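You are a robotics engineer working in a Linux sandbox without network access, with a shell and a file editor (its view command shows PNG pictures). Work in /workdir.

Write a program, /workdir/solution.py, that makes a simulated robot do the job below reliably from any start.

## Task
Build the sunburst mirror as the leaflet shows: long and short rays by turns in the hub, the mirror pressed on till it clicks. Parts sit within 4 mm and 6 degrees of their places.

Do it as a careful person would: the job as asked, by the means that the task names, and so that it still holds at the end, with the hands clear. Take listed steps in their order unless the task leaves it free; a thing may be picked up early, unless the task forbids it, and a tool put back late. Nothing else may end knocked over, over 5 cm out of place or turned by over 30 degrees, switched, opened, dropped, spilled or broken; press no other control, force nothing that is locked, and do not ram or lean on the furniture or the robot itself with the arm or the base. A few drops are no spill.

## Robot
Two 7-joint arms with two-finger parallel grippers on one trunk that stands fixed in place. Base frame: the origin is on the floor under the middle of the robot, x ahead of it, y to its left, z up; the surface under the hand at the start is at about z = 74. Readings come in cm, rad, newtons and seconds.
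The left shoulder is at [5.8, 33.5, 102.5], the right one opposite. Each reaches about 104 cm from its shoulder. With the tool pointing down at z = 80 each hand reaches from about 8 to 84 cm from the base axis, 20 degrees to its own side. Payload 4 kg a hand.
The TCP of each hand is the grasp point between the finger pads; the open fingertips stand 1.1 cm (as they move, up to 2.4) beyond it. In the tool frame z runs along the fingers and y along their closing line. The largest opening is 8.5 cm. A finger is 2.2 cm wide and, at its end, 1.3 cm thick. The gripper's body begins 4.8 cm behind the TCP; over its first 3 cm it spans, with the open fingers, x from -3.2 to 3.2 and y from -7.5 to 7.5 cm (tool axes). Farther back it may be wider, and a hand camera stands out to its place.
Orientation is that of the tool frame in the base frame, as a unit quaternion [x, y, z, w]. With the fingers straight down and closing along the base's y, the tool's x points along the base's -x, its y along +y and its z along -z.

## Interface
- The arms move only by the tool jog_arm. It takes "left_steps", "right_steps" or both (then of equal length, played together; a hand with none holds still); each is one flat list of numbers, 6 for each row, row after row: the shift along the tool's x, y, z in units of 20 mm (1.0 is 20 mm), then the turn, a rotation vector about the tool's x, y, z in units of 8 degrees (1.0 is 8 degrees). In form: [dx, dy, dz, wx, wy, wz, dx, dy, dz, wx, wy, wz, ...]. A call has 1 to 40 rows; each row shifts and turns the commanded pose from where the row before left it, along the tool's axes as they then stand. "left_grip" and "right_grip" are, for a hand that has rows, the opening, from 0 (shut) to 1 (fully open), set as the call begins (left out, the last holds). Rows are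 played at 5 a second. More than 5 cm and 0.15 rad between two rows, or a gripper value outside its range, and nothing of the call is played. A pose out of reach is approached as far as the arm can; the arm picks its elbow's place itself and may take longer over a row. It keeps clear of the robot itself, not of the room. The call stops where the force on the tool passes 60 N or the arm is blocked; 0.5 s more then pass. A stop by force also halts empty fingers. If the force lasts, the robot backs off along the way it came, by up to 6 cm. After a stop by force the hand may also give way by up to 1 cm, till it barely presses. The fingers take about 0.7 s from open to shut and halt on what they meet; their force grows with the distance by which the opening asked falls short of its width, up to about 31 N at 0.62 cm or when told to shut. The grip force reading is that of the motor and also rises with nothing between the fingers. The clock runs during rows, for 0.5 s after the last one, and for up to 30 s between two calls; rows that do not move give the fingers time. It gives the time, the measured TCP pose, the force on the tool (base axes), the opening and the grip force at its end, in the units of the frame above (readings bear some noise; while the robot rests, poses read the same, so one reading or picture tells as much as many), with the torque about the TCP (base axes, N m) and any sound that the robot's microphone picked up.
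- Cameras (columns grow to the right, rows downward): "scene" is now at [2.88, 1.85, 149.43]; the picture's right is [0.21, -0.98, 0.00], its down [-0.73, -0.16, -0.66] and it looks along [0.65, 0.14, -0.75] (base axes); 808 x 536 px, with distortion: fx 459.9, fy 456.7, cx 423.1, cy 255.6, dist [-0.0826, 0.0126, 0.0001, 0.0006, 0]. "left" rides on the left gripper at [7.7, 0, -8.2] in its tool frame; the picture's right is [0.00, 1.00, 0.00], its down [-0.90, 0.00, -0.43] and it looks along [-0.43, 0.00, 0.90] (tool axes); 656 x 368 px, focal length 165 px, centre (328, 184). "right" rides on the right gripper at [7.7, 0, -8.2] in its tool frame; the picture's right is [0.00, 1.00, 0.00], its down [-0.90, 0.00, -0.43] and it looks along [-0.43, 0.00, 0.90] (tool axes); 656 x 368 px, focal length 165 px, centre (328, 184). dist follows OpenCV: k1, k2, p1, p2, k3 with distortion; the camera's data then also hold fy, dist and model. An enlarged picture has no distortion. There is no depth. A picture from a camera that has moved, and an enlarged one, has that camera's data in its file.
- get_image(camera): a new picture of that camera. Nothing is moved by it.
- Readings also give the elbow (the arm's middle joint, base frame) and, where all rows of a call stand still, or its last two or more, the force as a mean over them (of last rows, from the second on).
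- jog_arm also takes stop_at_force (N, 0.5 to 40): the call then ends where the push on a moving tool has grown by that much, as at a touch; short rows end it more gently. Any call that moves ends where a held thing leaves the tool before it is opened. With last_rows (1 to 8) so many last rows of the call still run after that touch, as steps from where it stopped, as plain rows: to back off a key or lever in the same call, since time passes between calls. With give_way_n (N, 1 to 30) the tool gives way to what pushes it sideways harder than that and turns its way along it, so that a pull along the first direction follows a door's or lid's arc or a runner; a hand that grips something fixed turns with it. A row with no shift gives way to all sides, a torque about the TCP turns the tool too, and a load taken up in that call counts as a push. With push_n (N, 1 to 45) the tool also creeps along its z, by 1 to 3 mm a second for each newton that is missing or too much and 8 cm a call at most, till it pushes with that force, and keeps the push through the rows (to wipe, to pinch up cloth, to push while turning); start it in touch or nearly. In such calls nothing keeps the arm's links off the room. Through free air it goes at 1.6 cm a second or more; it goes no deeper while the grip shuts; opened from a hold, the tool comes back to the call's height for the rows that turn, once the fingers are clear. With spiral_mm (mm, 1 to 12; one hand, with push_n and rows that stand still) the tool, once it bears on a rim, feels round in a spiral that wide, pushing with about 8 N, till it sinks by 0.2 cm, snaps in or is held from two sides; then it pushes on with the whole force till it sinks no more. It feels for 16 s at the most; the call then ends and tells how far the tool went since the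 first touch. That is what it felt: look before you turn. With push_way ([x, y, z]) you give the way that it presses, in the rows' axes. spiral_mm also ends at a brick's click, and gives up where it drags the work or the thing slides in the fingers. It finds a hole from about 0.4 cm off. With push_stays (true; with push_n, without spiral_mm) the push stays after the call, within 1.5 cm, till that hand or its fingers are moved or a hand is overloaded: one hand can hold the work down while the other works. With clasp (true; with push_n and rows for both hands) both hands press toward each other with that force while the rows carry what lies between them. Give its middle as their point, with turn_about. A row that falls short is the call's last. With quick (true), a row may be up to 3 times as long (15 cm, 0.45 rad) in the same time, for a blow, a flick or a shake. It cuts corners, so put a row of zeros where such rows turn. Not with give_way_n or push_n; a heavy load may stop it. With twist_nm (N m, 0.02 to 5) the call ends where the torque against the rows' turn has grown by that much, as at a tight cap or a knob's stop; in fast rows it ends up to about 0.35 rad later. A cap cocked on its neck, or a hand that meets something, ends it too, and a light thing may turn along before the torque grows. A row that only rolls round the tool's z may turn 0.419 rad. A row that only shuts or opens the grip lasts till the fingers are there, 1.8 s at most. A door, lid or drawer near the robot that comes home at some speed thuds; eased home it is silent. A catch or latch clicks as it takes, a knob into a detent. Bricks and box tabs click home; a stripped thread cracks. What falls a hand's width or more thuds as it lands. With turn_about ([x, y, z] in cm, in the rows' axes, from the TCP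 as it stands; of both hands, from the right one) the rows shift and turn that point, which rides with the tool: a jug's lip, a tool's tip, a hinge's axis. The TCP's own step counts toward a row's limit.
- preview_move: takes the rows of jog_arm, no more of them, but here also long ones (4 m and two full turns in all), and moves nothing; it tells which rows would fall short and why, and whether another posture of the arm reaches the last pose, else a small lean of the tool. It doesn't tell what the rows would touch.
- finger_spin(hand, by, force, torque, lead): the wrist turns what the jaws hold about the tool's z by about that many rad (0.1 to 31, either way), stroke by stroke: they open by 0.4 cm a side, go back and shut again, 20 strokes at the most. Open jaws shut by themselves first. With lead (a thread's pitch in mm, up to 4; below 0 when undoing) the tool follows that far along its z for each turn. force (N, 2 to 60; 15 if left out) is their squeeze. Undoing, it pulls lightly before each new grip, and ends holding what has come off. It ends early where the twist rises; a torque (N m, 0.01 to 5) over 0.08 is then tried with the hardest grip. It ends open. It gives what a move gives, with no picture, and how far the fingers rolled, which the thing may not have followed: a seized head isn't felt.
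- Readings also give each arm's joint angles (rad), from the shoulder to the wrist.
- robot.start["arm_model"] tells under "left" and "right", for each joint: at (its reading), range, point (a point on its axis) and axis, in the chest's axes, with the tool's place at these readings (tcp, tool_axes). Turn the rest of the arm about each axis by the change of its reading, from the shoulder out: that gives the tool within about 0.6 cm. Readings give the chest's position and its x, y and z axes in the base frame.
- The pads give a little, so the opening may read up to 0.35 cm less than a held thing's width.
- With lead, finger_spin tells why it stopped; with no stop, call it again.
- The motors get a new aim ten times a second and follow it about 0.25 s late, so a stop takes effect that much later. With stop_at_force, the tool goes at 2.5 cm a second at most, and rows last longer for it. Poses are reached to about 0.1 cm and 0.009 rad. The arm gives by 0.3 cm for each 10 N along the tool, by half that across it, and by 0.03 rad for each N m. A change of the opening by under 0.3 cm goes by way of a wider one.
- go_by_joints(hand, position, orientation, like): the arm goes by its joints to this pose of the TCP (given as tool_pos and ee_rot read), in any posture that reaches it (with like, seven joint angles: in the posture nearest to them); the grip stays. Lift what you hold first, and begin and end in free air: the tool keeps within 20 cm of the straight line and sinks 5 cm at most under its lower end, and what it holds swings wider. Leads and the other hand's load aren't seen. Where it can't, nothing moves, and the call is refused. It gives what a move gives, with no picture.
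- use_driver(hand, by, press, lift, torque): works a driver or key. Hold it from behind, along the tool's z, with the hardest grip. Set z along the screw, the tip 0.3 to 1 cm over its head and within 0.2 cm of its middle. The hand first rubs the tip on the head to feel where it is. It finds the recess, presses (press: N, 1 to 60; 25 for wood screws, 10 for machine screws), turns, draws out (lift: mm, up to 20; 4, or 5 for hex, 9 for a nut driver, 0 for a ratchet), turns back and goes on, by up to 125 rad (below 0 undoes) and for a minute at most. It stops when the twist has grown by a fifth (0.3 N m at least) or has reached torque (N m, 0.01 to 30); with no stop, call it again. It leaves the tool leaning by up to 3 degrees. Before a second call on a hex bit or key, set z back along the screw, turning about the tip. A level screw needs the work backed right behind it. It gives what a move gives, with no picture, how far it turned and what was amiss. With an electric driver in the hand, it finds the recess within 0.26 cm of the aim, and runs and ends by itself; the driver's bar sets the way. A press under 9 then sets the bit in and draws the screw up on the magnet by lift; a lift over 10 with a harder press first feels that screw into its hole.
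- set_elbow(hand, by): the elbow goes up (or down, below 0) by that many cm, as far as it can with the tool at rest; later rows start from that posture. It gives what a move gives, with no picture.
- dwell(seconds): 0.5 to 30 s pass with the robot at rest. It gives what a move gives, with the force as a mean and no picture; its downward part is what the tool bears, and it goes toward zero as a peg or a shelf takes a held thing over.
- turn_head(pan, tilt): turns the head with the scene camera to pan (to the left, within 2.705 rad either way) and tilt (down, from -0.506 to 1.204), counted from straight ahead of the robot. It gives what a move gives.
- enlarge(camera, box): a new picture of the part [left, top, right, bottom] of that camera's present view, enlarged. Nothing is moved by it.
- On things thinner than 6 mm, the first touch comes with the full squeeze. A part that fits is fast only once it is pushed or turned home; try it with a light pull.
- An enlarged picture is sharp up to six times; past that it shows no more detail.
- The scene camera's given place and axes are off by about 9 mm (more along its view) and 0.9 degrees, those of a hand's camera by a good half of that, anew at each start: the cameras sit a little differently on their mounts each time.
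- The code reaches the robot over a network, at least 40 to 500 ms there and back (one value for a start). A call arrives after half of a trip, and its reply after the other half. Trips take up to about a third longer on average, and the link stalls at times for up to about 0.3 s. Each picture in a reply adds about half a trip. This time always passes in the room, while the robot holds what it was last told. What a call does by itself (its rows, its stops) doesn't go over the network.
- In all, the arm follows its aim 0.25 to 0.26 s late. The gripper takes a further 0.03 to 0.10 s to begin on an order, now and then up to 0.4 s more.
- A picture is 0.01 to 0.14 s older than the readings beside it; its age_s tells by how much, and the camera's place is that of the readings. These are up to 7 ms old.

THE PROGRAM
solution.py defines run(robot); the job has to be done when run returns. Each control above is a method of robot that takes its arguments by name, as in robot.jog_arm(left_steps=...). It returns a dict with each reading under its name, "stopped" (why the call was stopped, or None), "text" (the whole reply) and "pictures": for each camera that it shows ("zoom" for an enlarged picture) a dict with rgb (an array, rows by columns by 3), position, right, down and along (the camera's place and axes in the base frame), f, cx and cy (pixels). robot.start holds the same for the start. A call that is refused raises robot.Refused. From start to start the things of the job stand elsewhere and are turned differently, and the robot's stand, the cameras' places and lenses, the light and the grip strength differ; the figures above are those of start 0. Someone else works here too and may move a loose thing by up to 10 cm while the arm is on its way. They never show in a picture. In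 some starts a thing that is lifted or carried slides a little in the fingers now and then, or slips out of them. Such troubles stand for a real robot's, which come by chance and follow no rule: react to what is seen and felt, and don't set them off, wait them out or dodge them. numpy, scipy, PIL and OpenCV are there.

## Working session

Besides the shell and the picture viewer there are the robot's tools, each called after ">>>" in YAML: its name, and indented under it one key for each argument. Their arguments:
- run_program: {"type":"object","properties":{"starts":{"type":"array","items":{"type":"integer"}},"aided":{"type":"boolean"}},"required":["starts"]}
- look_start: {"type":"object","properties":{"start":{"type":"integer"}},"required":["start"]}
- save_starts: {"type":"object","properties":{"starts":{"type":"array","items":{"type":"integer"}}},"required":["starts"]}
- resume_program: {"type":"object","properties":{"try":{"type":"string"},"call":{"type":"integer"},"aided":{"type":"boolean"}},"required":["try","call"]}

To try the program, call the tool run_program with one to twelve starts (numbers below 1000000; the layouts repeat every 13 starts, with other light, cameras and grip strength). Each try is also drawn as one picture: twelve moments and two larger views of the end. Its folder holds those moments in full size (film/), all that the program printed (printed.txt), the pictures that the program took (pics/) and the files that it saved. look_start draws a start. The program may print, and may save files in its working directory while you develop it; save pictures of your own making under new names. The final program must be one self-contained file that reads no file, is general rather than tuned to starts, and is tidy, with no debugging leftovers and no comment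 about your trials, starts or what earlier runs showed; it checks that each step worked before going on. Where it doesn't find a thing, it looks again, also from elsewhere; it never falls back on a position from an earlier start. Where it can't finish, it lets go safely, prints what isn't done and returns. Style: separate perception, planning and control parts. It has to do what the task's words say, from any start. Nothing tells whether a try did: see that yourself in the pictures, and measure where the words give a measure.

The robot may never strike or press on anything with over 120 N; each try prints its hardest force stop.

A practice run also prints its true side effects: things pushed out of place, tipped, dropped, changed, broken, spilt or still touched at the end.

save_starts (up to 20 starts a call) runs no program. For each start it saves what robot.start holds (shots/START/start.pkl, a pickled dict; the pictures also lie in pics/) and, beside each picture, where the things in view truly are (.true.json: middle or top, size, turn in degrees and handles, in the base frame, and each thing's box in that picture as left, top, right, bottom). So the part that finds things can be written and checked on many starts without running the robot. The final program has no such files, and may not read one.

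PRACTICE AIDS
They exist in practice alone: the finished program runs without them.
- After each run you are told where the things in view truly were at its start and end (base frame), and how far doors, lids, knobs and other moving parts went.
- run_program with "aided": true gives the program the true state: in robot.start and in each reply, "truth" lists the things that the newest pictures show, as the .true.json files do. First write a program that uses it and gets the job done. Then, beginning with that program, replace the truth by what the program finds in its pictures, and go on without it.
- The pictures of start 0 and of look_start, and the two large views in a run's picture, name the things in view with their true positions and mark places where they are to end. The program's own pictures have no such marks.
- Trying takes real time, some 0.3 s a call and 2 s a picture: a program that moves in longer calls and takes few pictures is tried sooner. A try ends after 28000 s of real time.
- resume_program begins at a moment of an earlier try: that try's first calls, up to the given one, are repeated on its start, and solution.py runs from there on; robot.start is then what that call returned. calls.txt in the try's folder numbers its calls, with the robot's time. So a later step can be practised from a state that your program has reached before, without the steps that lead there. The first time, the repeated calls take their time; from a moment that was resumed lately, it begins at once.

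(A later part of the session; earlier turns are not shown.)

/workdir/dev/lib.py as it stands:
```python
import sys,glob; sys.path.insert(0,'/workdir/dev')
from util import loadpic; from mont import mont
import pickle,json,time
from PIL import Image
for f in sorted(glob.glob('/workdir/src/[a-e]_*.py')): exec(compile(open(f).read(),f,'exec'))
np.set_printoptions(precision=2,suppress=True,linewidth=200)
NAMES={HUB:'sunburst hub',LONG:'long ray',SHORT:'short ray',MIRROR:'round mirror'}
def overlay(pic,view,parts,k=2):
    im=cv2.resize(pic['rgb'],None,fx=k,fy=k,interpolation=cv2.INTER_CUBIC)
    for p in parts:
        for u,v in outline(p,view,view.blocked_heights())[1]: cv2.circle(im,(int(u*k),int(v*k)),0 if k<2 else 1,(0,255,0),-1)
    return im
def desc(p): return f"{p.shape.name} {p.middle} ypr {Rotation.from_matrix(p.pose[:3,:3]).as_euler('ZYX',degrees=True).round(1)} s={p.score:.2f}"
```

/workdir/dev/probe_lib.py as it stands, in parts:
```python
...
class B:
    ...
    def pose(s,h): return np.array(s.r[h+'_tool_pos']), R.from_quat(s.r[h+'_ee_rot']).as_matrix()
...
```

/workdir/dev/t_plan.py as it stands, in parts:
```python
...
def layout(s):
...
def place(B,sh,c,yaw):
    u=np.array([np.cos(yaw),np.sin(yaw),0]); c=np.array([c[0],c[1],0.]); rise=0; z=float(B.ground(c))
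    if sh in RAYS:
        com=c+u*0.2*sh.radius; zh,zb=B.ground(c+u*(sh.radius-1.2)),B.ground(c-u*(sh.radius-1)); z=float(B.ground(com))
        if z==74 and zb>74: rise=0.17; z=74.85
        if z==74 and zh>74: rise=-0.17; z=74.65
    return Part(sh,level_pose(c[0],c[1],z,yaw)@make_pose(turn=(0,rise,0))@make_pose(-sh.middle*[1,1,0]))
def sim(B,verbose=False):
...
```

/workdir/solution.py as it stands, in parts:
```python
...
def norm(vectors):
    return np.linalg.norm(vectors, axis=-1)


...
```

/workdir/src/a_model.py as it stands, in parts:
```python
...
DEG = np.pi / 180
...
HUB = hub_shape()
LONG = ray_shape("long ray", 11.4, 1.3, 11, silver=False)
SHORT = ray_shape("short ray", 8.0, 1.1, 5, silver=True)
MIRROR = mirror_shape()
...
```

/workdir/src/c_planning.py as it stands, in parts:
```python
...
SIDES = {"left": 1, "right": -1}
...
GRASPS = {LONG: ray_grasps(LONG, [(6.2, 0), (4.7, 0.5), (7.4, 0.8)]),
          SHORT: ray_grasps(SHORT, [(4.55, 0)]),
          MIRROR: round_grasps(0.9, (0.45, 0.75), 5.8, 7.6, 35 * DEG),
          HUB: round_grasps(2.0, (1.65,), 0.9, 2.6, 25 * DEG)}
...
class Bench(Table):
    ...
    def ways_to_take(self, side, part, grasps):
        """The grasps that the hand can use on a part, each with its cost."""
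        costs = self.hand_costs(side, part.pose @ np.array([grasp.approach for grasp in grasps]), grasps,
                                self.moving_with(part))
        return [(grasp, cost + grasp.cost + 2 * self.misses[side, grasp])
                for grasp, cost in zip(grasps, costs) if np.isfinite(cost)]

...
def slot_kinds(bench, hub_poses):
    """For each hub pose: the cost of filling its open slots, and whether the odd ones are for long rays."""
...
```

>>> run_program:
  starts: [200,201,202,203,204,205,206]

```text
start 200: the program ran to its end; ended at 622 s after 348 calls; force stops 0; side effects: none; picture: runs/024_start200/film.png
truly, at the start (base frame, cm): sunburst hub middle [66.4, 15.1, 75.9], turned -134.0 degrees; long ray middle [54.8, 44.0, 75.8], turned -146.0 degrees; short ray middle [54.3, -4.6, 75.8], turned -167.0 degrees; long ray middle [64.9, 29.5, 75.8], turned -149.0 degrees; short ray middle [63.3, -8.2, 75.8], turned 82.0 degrees; long ray middle [65.6, 42.3, 75.8], turned -63.0 degrees; short ray middle [71.4, 0.4, 75.8], turned -114.0 degrees; long ray middle [77.8, 27.3, 75.8], turned 97.0 degrees; short ray middle [80.9, 7.2, 75.8], turned -46.0 degrees; round mirror middle [74.8, -16.2, 75.3], turned 49.0 degrees; sunburst mirror project board middle [69.5, 19.5, 74.4], turned -90.0 degrees
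truly, at the end (base frame, cm): sunburst hub middle [66.5, 15.0, 75.9], turned -134.0 degrees; long ray middle [61.2, 9.6, 75.8], turned -134.0 degrees; short ray middle [66.5, 9.2, 75.8], turned -90.0 degrees; long ray middle [61.0, 20.3, 75.8], turned 136.0 degrees; short ray middle [60.6, 15.0, 75.8], turned -180.0 degrees; long ray middle [71.7, 20.5, 75.8], turned 47.0 degrees; short ray middle [72.3, 15.1, 75.8], turned 0.0 degrees; long ray middle [71.9, 9.8, 75.8], turned -44.0 degrees; short ray middle [66.4, 20.8, 75.8], turned 91.0 degrees; round mirror middle [66.5, 15.0, 77.1], turned 41.0 degrees
Done: the mirror has clicked and all parts sit within 1.5 mm and 1.5 degrees of their places.

start 201: the program ran to its end; ended at 800 s after 392 calls; force stops 0; side effects: none; picture: runs/024_start201/film.png
truly, at the start (base frame, cm): sunburst hub middle [64.8, 11.3, 75.9], turned -180.0 degrees; long ray middle [55.0, 40.3, 75.8], turned -54.0 degrees; short ray middle [56.7, -9.2, 75.8], turned -133.0 degrees; long ray middle [61.3, 21.4, 75.8], turned 17.0 degrees; short ray middle [68.0, -5.5, 75.8], turned -4.0 degrees; long ray middle [74.1, 33.9, 75.8], turned -35.0 degrees; short ray middle [73.2, -17.5, 75.8], turned 63.0 degrees; long ray middle [80.3, 21.9, 75.8], turned -158.0 degrees; short ray middle [80.0, -9.6, 75.8], turned -92.0 degrees; round mirror middle [62.9, -22.6, 75.6], turned -145.0 degrees; sunburst mirror project board middle [69.5, 9.5, 74.4], turned -90.0 degrees
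truly, at the end (base frame, cm): sunburst hub middle [65.1, 11.1, 75.9], turned -180.0 degrees; long ray middle [59.7, 5.8, 75.8], turned -136.0 degrees; short ray middle [65.1, 5.3, 75.8], turned -90.0 degrees; long ray middle [59.7, 16.5, 75.8], turned 135.0 degrees; short ray middle [65.1, 17.1, 75.8], turned 90.0 degrees; long ray middle [70.4, 5.8, 75.8], turned -45.0 degrees; short ray middle [59.2, 11.2, 75.8], turned -180.0 degrees; long ray middle [70.4, 16.5, 75.8], turned 45.0 degrees; short ray middle [70.9, 11.2, 75.8], turned 0.0 degrees; round mirror middle [65.1, 11.1, 77.1], turned -145.0 degrees
Setback: the long ray has moved.
Done: the mirror has clicked and all parts sit within 1.6 mm and 0.9 degrees of their places.

start 202: the program ran to its end; ended at 684 s after 382 calls; force stops 0; side effects: none; picture: runs/024_start202/film.png
truly, at the start (base frame, cm): sunburst hub middle [66.1, 10.2, 75.9], turned 101.0 degrees; long ray middle [58.6, 26.5, 75.8], turned -109.0 degrees; short ray middle [52.9, -16.2, 75.8], turned -97.0 degrees; long ray middle [66.9, 36.8, 75.8], turned 83.0 degrees; short ray middle [58.3, -4.4, 75.8], turned -5.0 degrees; long ray middle [71.4, 24.6, 75.8], turned -172.0 degrees; short ray middle [69.0, -5.1, 75.8], turned 134.0 degrees; long ray middle [77.4, 33.1, 75.8], turned -32.0 degrees; short ray middle [81.1, -12.9, 75.8], turned -174.0 degrees; round mirror middle [63.5, -19.7, 75.6], turned -119.0 degrees; sunburst mirror project board middle [69.0, 11.9, 74.4], turned -93.0 degrees
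truly, at the end (base frame, cm): sunburst hub middle [66.1, 10.2, 75.9], turned 101.0 degrees; long ray middle [61.9, 3.9, 75.8], turned -124.0 degrees; short ray middle [67.3, 4.4, 75.8], turned -79.0 degrees; long ray middle [72.3, 6.0, 75.8], turned -34.0 degrees; short ray middle [60.3, 9.1, 75.8], turned -169.0 degrees; long ray middle [59.7, 14.4, 75.8], turned 146.0 degrees; short ray middle [64.9, 15.9, 75.8], turned 101.0 degrees; long ray middle [70.3, 16.5, 75.8], turned 56.0 degrees; short ray middle [71.8, 11.4, 75.8], turned 11.0 degrees; round mirror middle [66.1, 10.2, 77.1], turned -119.0 degrees
Setback: the long ray has moved.
Done: the mirror has clicked and all parts sit within 1.1 mm and 0.5 degrees of their places.

start 203: the program ran to its end; ended at 644 s after 360 calls; force stops 0; side effects: none; picture: runs/024_start203/film.png
truly, at the start (base frame, cm): sunburst hub middle [66.1, 30.5, 75.9], turned -158.0 degrees; long ray middle [57.2, 44.3, 75.8], turned -89.0 degrees; short ray middle [59.0, 0.4, 75.8], turned -87.0 degrees; long ray middle [62.9, 49.9, 75.8], turned -101.0 degrees; short ray middle [62.4, 7.8, 75.8], turned -6.0 degrees; long ray middle [73.6, 47.5, 75.8], turned -100.0 degrees; short ray middle [71.3, 4.5, 75.8], turned 134.0 degrees; long ray middle [82.6, 54.1, 75.7], turned 128.0 degrees; short ray middle [81.5, 5.6, 75.8], turned -17.0 degrees; round mirror middle [66.6, -3.8, 75.6], turned 87.0 degrees; sunburst mirror project board middle [69.5, 19.5, 74.4], turned -90.0 degrees
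truly, at the end (base frame, cm): sunburst hub middle [66.4, 30.5, 75.9], turned -158.0 degrees; long ray middle [63.4, 37.6, 75.8], turned 113.0 degrees; short ray middle [68.6, 36.0, 75.8], turned 69.0 degrees; long ray middle [59.3, 27.7, 75.8], turned -159.0 degrees; short ray middle [64.1, 25.1, 75.8], turned -113.0 degrees; long ray middle [69.1, 23.5, 75.8], turned -70.0 degrees; short ray middle [60.9, 32.7, 75.8], turned 159.0 degrees; long ray middle [73.3, 33.4, 75.8], turned 23.0 degrees; short ray middle [71.8, 28.3, 75.8], turned -23.0 degrees; round mirror middle [66.4, 30.5, 77.1], turned 85.0 degrees
Done: the mirror has clicked and all parts sit within 2.0 mm and 2.6 degrees of their places.

start 204: the program ran to its end; ended at 588 s after 353 calls; force stops 0; side effects: none; picture: runs/024_start204/film.png
truly, at the start (base frame, cm): sunburst hub middle [63.7, 9.2, 75.9], turned -40.0 degrees; long ray middle [56.5, 31.5, 75.8], turned 74.0 degrees; short ray middle [52.2, -9.0, 75.0], turned 99.0 degrees; long ray middle [66.0, 29.2, 75.8], turned 86.0 degrees; short ray middle [66.1, -14.6, 75.8], turned -94.0 degrees; long ray middle [75.2, 22.2, 75.8], turned 68.0 degrees; short ray middle [73.0, -14.6, 75.8], turned -88.0 degrees; long ray middle [94.3, 27.6, 75.0], turned -30.0 degrees; short ray middle [78.7, -11.6, 75.8], turned -98.0 degrees; round mirror middle [64.1, -26.3, 75.6], turned 113.0 degrees
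truly, at the end (base frame, cm): sunburst hub middle [63.7, 9.1, 75.9], turned -41.0 degrees; long ray middle [58.0, 14.1, 75.8], turned 140.0 degrees; short ray middle [63.2, 15.0, 75.8], turned 96.0 degrees; long ray middle [58.8, 3.3, 75.8], turned -130.0 degrees; short ray middle [57.8, 8.7, 75.8], turned -175.0 degrees; long ray middle [68.6, 15.0, 75.8], turned 51.0 degrees; short ray middle [64.2, 3.3, 75.8], turned -84.0 degrees; long ray middle [69.4, 4.3, 75.8], turned -40.0 degrees; short ray middle [69.6, 9.5, 75.8], turned 3.0 degrees; round mirror middle [63.7, 9.1, 77.1], turned 111.0 degrees
Setback: the long ray has moved.
Done: the mirror has clicked and all parts sit within 1.6 mm and 1.5 degrees of their places.

start 205: the program ran to its end; ended at 827 s after 375 calls; force stops 0; side effects: none; picture: runs/024_start205/film.png
truly, at the start (base frame, cm): sunburst hub middle [67.5, 11.3, 75.9], turned 3.0 degrees; long ray middle [56.0, 34.5, 75.8], turned 29.0 degrees; short ray middle [54.2, -9.8, 75.6], turned 119.0 degrees; long ray middle [66.3, 32.0, 75.8], turned -73.0 degrees; short ray middle [68.5, -14.2, 75.8], turned -95.0 degrees; long ray middle [74.1, 36.6, 75.8], turned -76.0 degrees; short ray middle [73.3, -16.0, 75.8], turned -88.0 degrees; long ray middle [78.5, 23.2, 75.8], turned -89.0 degrees; short ray middle [83.7, -12.4, 75.8], turned -110.0 degrees; round mirror middle [66.6, -25.4, 75.6], turned -64.0 degrees
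truly, at the end (base frame, cm): sunburst hub middle [67.5, 11.3, 75.9], turned 3.0 degrees; long ray middle [60.0, 10.8, 75.8], turned -176.0 degrees; short ray middle [63.6, 6.9, 75.8], turned -132.0 degrees; long ray middle [67.0, 18.8, 75.8], turned 94.0 degrees; short ray middle [71.9, 7.5, 75.8], turned -41.0 degrees; long ray middle [68.0, 3.7, 75.8], turned -87.0 degrees; short ray middle [71.4, 15.7, 75.8], turned 49.0 degrees; long ray middle [75.1, 11.8, 75.8], turned 4.0 degrees; short ray middle [63.2, 15.2, 75.8], turned 138.0 degrees; round mirror middle [67.5, 11.3, 77.1], turned -66.0 degrees
Done: the mirror has clicked and all parts sit within 2.1 mm and 0.8 degrees of their places.

start 206: the program ran to its end; ended at 808 s after 438 calls; force stops 0; side effects: none; picture: runs/024_start206/film.png
truly, at the start (base frame, cm): sunburst hub middle [72.7, 17.3, 75.9], turned 113.0 degrees; long ray middle [59.4, 21.1, 75.8], turned 95.0 degrees; short ray middle [53.8, -2.2, 75.6], turned 114.0 degrees; long ray middle [66.0, 34.2, 75.8], turned 86.0 degrees; short ray middle [66.3, -11.1, 75.8], turned -163.0 degrees; long ray middle [74.5, 38.7, 75.8], turned -85.0 degrees; short ray middle [68.7, -0.8, 75.8], turned 172.0 degrees; long ray middle [83.1, 23.3, 75.8], turned 80.0 degrees; short ray middle [82.0, -14.1, 75.8], turned 173.0 degrees; round mirror middle [64.2, -20.8, 75.6], turned -41.0 degrees; sunburst mirror project board middle [69.5, 9.5, 74.4], turned -90.0 degrees
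truly, at the end (base frame, cm): sunburst hub middle [70.9, 8.2, 75.9], turned 110.0 degrees; long ray middle [64.0, 11.4, 75.8], turned 156.0 degrees; short ray middle [65.4, 6.2, 75.8], turned -160.0 degrees; long ray middle [74.1, 15.1, 75.8], turned 65.0 degrees; short ray middle [72.9, 2.8, 75.8], turned -69.0 degrees; long ray middle [77.7, 5.0, 75.8], turned -25.0 degrees; short ray middle [68.8, 13.7, 75.8], turned 111.0 degrees; long ray middle [67.7, 1.3, 75.8], turned -114.0 degrees; short ray middle [76.4, 10.2, 75.8], turned 20.0 degrees; round mirror middle [70.9, 8.2, 77.1], turned -35.0 degrees
Setback: the hub is not where it was seen.
Done: the mirror has clicked and all parts sit within 1.3 mm and 1.5 degrees of their places.
```

>>> run_program:
  starts: [207,208,209,210,211,212]

```text
start 207: the program ran to its end; ended at 734 s after 418 calls; force stops 0; side effects: none; picture: runs/025_start207/film.png
truly, at the start (base frame, cm): sunburst hub middle [69.5, -0.5, 75.9], turned -90.0 degrees; long ray middle [59.1, 27.5, 75.8], turned 79.0 degrees; short ray middle [61.1, -23.4, 75.8], turned -2.0 degrees; long ray middle [66.8, 12.2, 75.8], turned 5.0 degrees; short ray middle [64.3, -15.6, 75.8], turned 96.0 degrees; long ray middle [73.0, 24.2, 75.8], turned 92.0 degrees; short ray middle [72.8, -13.9, 75.8], turned -99.0 degrees; long ray middle [80.0, 27.3, 75.8], turned -89.0 degrees; short ray middle [76.5, -26.3, 75.8], turned 112.0 degrees; round mirror middle [65.0, -34.1, 75.6], turned 46.0 degrees; sunburst mirror project board middle [69.5, -0.5, 74.4], turned -90.0 degrees
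truly, at the end (base frame, cm): sunburst hub middle [69.4, -0.4, 75.9], turned -90.0 degrees; long ray middle [61.9, -0.5, 75.8], turned -179.0 degrees; short ray middle [73.6, 3.7, 75.8], turned 44.0 degrees; long ray middle [69.5, 7.1, 75.8], turned 90.0 degrees; short ray middle [65.3, 3.6, 75.8], turned 135.0 degrees; long ray middle [77.0, -0.5, 75.8], turned -1.0 degrees; short ray middle [65.3, -4.7, 75.8], turned -134.0 degrees; long ray middle [69.5, -8.1, 75.8], turned -89.0 degrees; short ray middle [73.5, -4.6, 75.8], turned -45.0 degrees; round mirror middle [69.4, -0.4, 77.1], turned 50.0 degrees
Setback: the short ray slipped out of the right hand.
Setback: the mirror slipped out of the right hand.
Not done: a long ray seems 4.4 mm and 0.7 degrees off its place.

start 208: the program ran to its end; ended at 922 s after 466 calls; force stops 0; side effects: none; picture: runs/025_start208/film.png
truly, at the start (base frame, cm): sunburst hub middle [66.3, 11.9, 75.9], turned -18.0 degrees; long ray middle [53.5, 27.1, 75.6], turned 117.0 degrees; short ray middle [56.1, 2.7, 75.8], turned -82.0 degrees; long ray middle [64.9, 32.9, 75.8], turned 105.0 degrees; short ray middle [65.8, -0.8, 75.8], turned 29.0 degrees; long ray middle [72.9, 27.7, 75.8], turned -112.0 degrees; short ray middle [73.5, -10.5, 75.8], turned -105.0 degrees; long ray middle [82.4, 43.3, 75.8], turned -77.0 degrees; short ray middle [82.2, -3.0, 75.8], turned 139.0 degrees; round mirror middle [62.9, -14.5, 75.6], turned -165.0 degrees; sunburst mirror project board middle [69.5, 14.5, 74.4], turned -90.0 degrees
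truly, at the end (base frame, cm): sunburst hub middle [66.4, 11.8, 75.9], turned -18.0 degrees; long ray middle [69.8, 5.1, 75.8], turned -62.0 degrees; short ray middle [64.6, 6.1, 75.8], turned -108.0 degrees; long ray middle [62.9, 18.5, 75.8], turned 117.0 degrees; short ray middle [68.2, 17.3, 75.8], turned 72.0 degrees; long ray middle [73.1, 15.2, 75.8], turned 27.0 degrees; short ray middle [60.8, 13.5, 75.8], turned 163.0 degrees; long ray middle [59.6, 8.3, 75.8], turned -153.0 degrees; short ray middle [72.0, 10.0, 75.8], turned -17.0 degrees; round mirror middle [66.4, 11.8, 77.1], turned -173.0 degrees
Setback: the long ray slipped out of the left hand.
Setback: the long ray slipped out of the left hand.
Setback: the short ray slipped out of the left hand.
Setback: the mirror slipped out of the left hand.
Done: the mirror has clicked and all parts sit within 1.1 mm and 1.3 degrees of their places.

start 209: the program ran to its end; ended at 569 s after 273 calls; force stops 0; side effects: none; picture: runs/025_start209/film.png
truly, at the start (base frame, cm): sunburst hub middle [65.7, 16.1, 75.9], turned 150.0 degrees; long ray middle [50.0, 27.7, 75.0], turned -76.0 degrees; short ray middle [53.0, -1.5, 75.0], turned 99.0 degrees; long ray middle [59.9, 35.7, 75.8], turned 100.0 degrees; short ray middle [61.3, -8.3, 75.8], turned 146.0 degrees; long ray middle [73.0, 34.2, 75.8], turned 92.0 degrees; short ray middle [74.0, -11.9, 75.8], turned 92.0 degrees; long ray middle [79.5, 21.3, 75.8], turned -87.0 degrees; short ray middle [78.4, -0.3, 75.8], turned 1.0 degrees; round mirror middle [59.8, -16.9, 75.6], turned 110.0 degrees
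truly, at the end (base frame, cm): sunburst hub middle [72.7, 18.5, 75.9], turned 153.0 degrees; long ray middle [65.9, 21.9, 75.8], turned 153.0 degrees; short ray middle [53.0, -1.5, 75.0], turned 99.0 degrees; long ray middle [69.3, 11.6, 75.8], turned -117.0 degrees; short ray middle [61.3, -8.3, 75.8], turned 146.0 degrees; long ray middle [76.1, 25.3, 75.8], turned 63.0 degrees; short ray middle [74.0, -11.9, 75.8], turned 92.0 degrees; long ray middle [79.5, 21.3, 75.8], turned -87.0 degrees; short ray middle [78.4, -0.3, 75.8], turned 1.0 degrees; round mirror middle [59.8, -16.9, 75.6], turned 110.0 degrees
Setback: the hub is not where it was seen.
Not done: 1 x long ray not seated; 4 x short ray not seated; 1 x mirror not seated; the mirror has not clicked.

start 210: the program ran to its end; ended at 812 s after 395 calls; force stops 0; side effects: none; picture: runs/025_start210/film.png
truly, at the start (base frame, cm): sunburst hub middle [68.6, -3.2, 75.9], turned 103.0 degrees; long ray middle [57.0, 16.7, 75.8], turned -173.0 degrees; short ray middle [55.9, -20.6, 75.8], turned -96.0 degrees; long ray middle [66.0, 24.2, 75.8], turned 86.0 degrees; short ray middle [61.9, -21.6, 75.8], turned -68.0 degrees; long ray middle [72.6, 28.7, 75.8], turned -115.0 degrees; short ray middle [73.7, -22.3, 75.8], turned -67.0 degrees; long ray middle [80.1, 15.4, 75.8], turned -120.0 degrees; short ray middle [82.4, -24.6, 75.8], turned -169.0 degrees; round mirror middle [63.3, -36.9, 75.2], turned -38.0 degrees; sunburst mirror project board middle [69.5, -0.5, 74.4], turned -90.0 degrees
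truly, at the end (base frame, cm): sunburst hub middle [68.4, -3.4, 75.9], turned 103.0 degrees; long ray middle [61.1, -5.1, 75.8], turned -167.0 degrees; short ray middle [65.4, -8.4, 75.8], turned -121.0 degrees; long ray middle [75.8, -1.6, 75.8], turned 13.0 degrees; short ray middle [63.5, -0.3, 75.8], turned 146.0 degrees; long ray middle [66.7, 4.0, 75.8], turned 102.0 degrees; short ray middle [71.5, 1.6, 75.8], turned 57.0 degrees; long ray middle [70.3, -10.7, 75.8], turned -75.0 degrees; short ray middle [73.4, -6.5, 75.8], turned -30.0 degrees; round mirror middle [68.4, -3.4, 77.1], turned -40.0 degrees
Setback: the long ray slipped out of the left hand.
Done: the mirror has clicked and all parts sit within 2.8 mm and 2.2 degrees of their places.

start 211: the program ran to its end; ended at 624 s after 371 calls; force stops 0; side effects: none; picture: runs/025_start211/film.png
truly, at the start (base frame, cm): sunburst hub middle [61.6, 6.9, 75.9], turned -129.0 degrees; long ray middle [53.3, 28.8, 75.6], turned -113.0 degrees; short ray middle [54.0, -10.4, 75.7], turned -141.0 degrees; long ray middle [65.7, 36.5, 75.8], turned 76.0 degrees; short ray middle [57.2, -19.7, 75.8], turned 57.0 degrees; long ray middle [70.3, 21.5, 75.8], turned 152.0 degrees; short ray middle [73.9, -11.1, 75.8], turned 107.0 degrees; long ray middle [80.0, 29.1, 75.8], turned 88.0 degrees; short ray middle [79.9, -7.5, 75.8], turned 75.0 degrees; round mirror middle [66.7, -21.7, 75.6], turned 120.0 degrees; sunburst mirror project board middle [69.5, 4.5, 74.4], turned -90.0 degrees
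truly, at the end (base frame, cm): sunburst hub middle [65.5, 6.9, 75.9], turned -129.0 degrees; long ray middle [73.0, 7.6, 75.8], turned 6.0 degrees; short ray middle [69.2, 11.4, 75.8], turned 51.0 degrees; long ray middle [57.9, 6.0, 75.8], turned -174.0 degrees; short ray middle [61.8, 2.3, 75.8], turned -129.0 degrees; long ray middle [64.7, 14.3, 75.8], turned 96.0 degrees; short ray middle [61.0, 10.6, 75.8], turned 141.0 degrees; long ray middle [66.3, -0.7, 75.8], turned -85.0 degrees; short ray middle [70.1, 3.2, 75.8], turned -39.0 degrees; round mirror middle [65.5, 6.9, 77.1], turned 111.0 degrees
Done: the mirror has clicked and all parts sit within 1.1 mm and 0.8 degrees of their places.

start 212: the program ran to its end; ended at 806 s after 409 calls; force stops 0; side effects: none; picture: runs/025_start212/film.png
truly, at the start (base frame, cm): sunburst hub middle [63.4, 9.3, 75.9], turned -176.0 degrees; long ray middle [57.0, 41.6, 75.8], turned 103.0 degrees; short ray middle [54.0, -7.1, 75.8], turned 89.0 degrees; long ray middle [59.9, 29.0, 75.8], turned -46.0 degrees; short ray middle [61.3, -0.9, 75.8], turned 152.0 degrees; long ray middle [68.9, 40.0, 75.8], turned -19.0 degrees; short ray middle [72.1, -9.0, 75.8], turned -87.0 degrees; long ray middle [75.4, 24.1, 75.8], turned -169.0 degrees; short ray middle [79.8, -10.6, 75.8], turned -17.0 degrees; round mirror middle [59.9, -14.3, 75.6], turned -88.0 degrees; sunburst mirror project board middle [68.2, 10.0, 74.4], turned -89.0 degrees
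truly, at the end (base frame, cm): sunburst hub middle [63.1, 9.6, 75.9], turned -177.0 degrees; long ray middle [63.6, 2.0, 75.8], turned -85.0 degrees; short ray middle [58.7, 13.5, 75.8], turned 139.0 degrees; long ray middle [62.8, 17.1, 75.8], turned 92.0 degrees; short ray middle [59.2, 5.2, 75.8], turned -130.0 degrees; long ray middle [70.7, 9.9, 75.8], turned 2.0 degrees; short ray middle [67.4, 5.6, 75.8], turned -42.0 degrees; long ray middle [55.5, 9.1, 75.8], turned -175.0 degrees; short ray middle [67.1, 13.9, 75.8], turned 45.0 degrees; round mirror middle [63.1, 9.6, 77.1], turned -105.0 degrees
Setback: the long ray slipped out of the left hand.
Done: the mirror has clicked and all parts sit within 3.5 mm and 3.2 degrees of their places.
```

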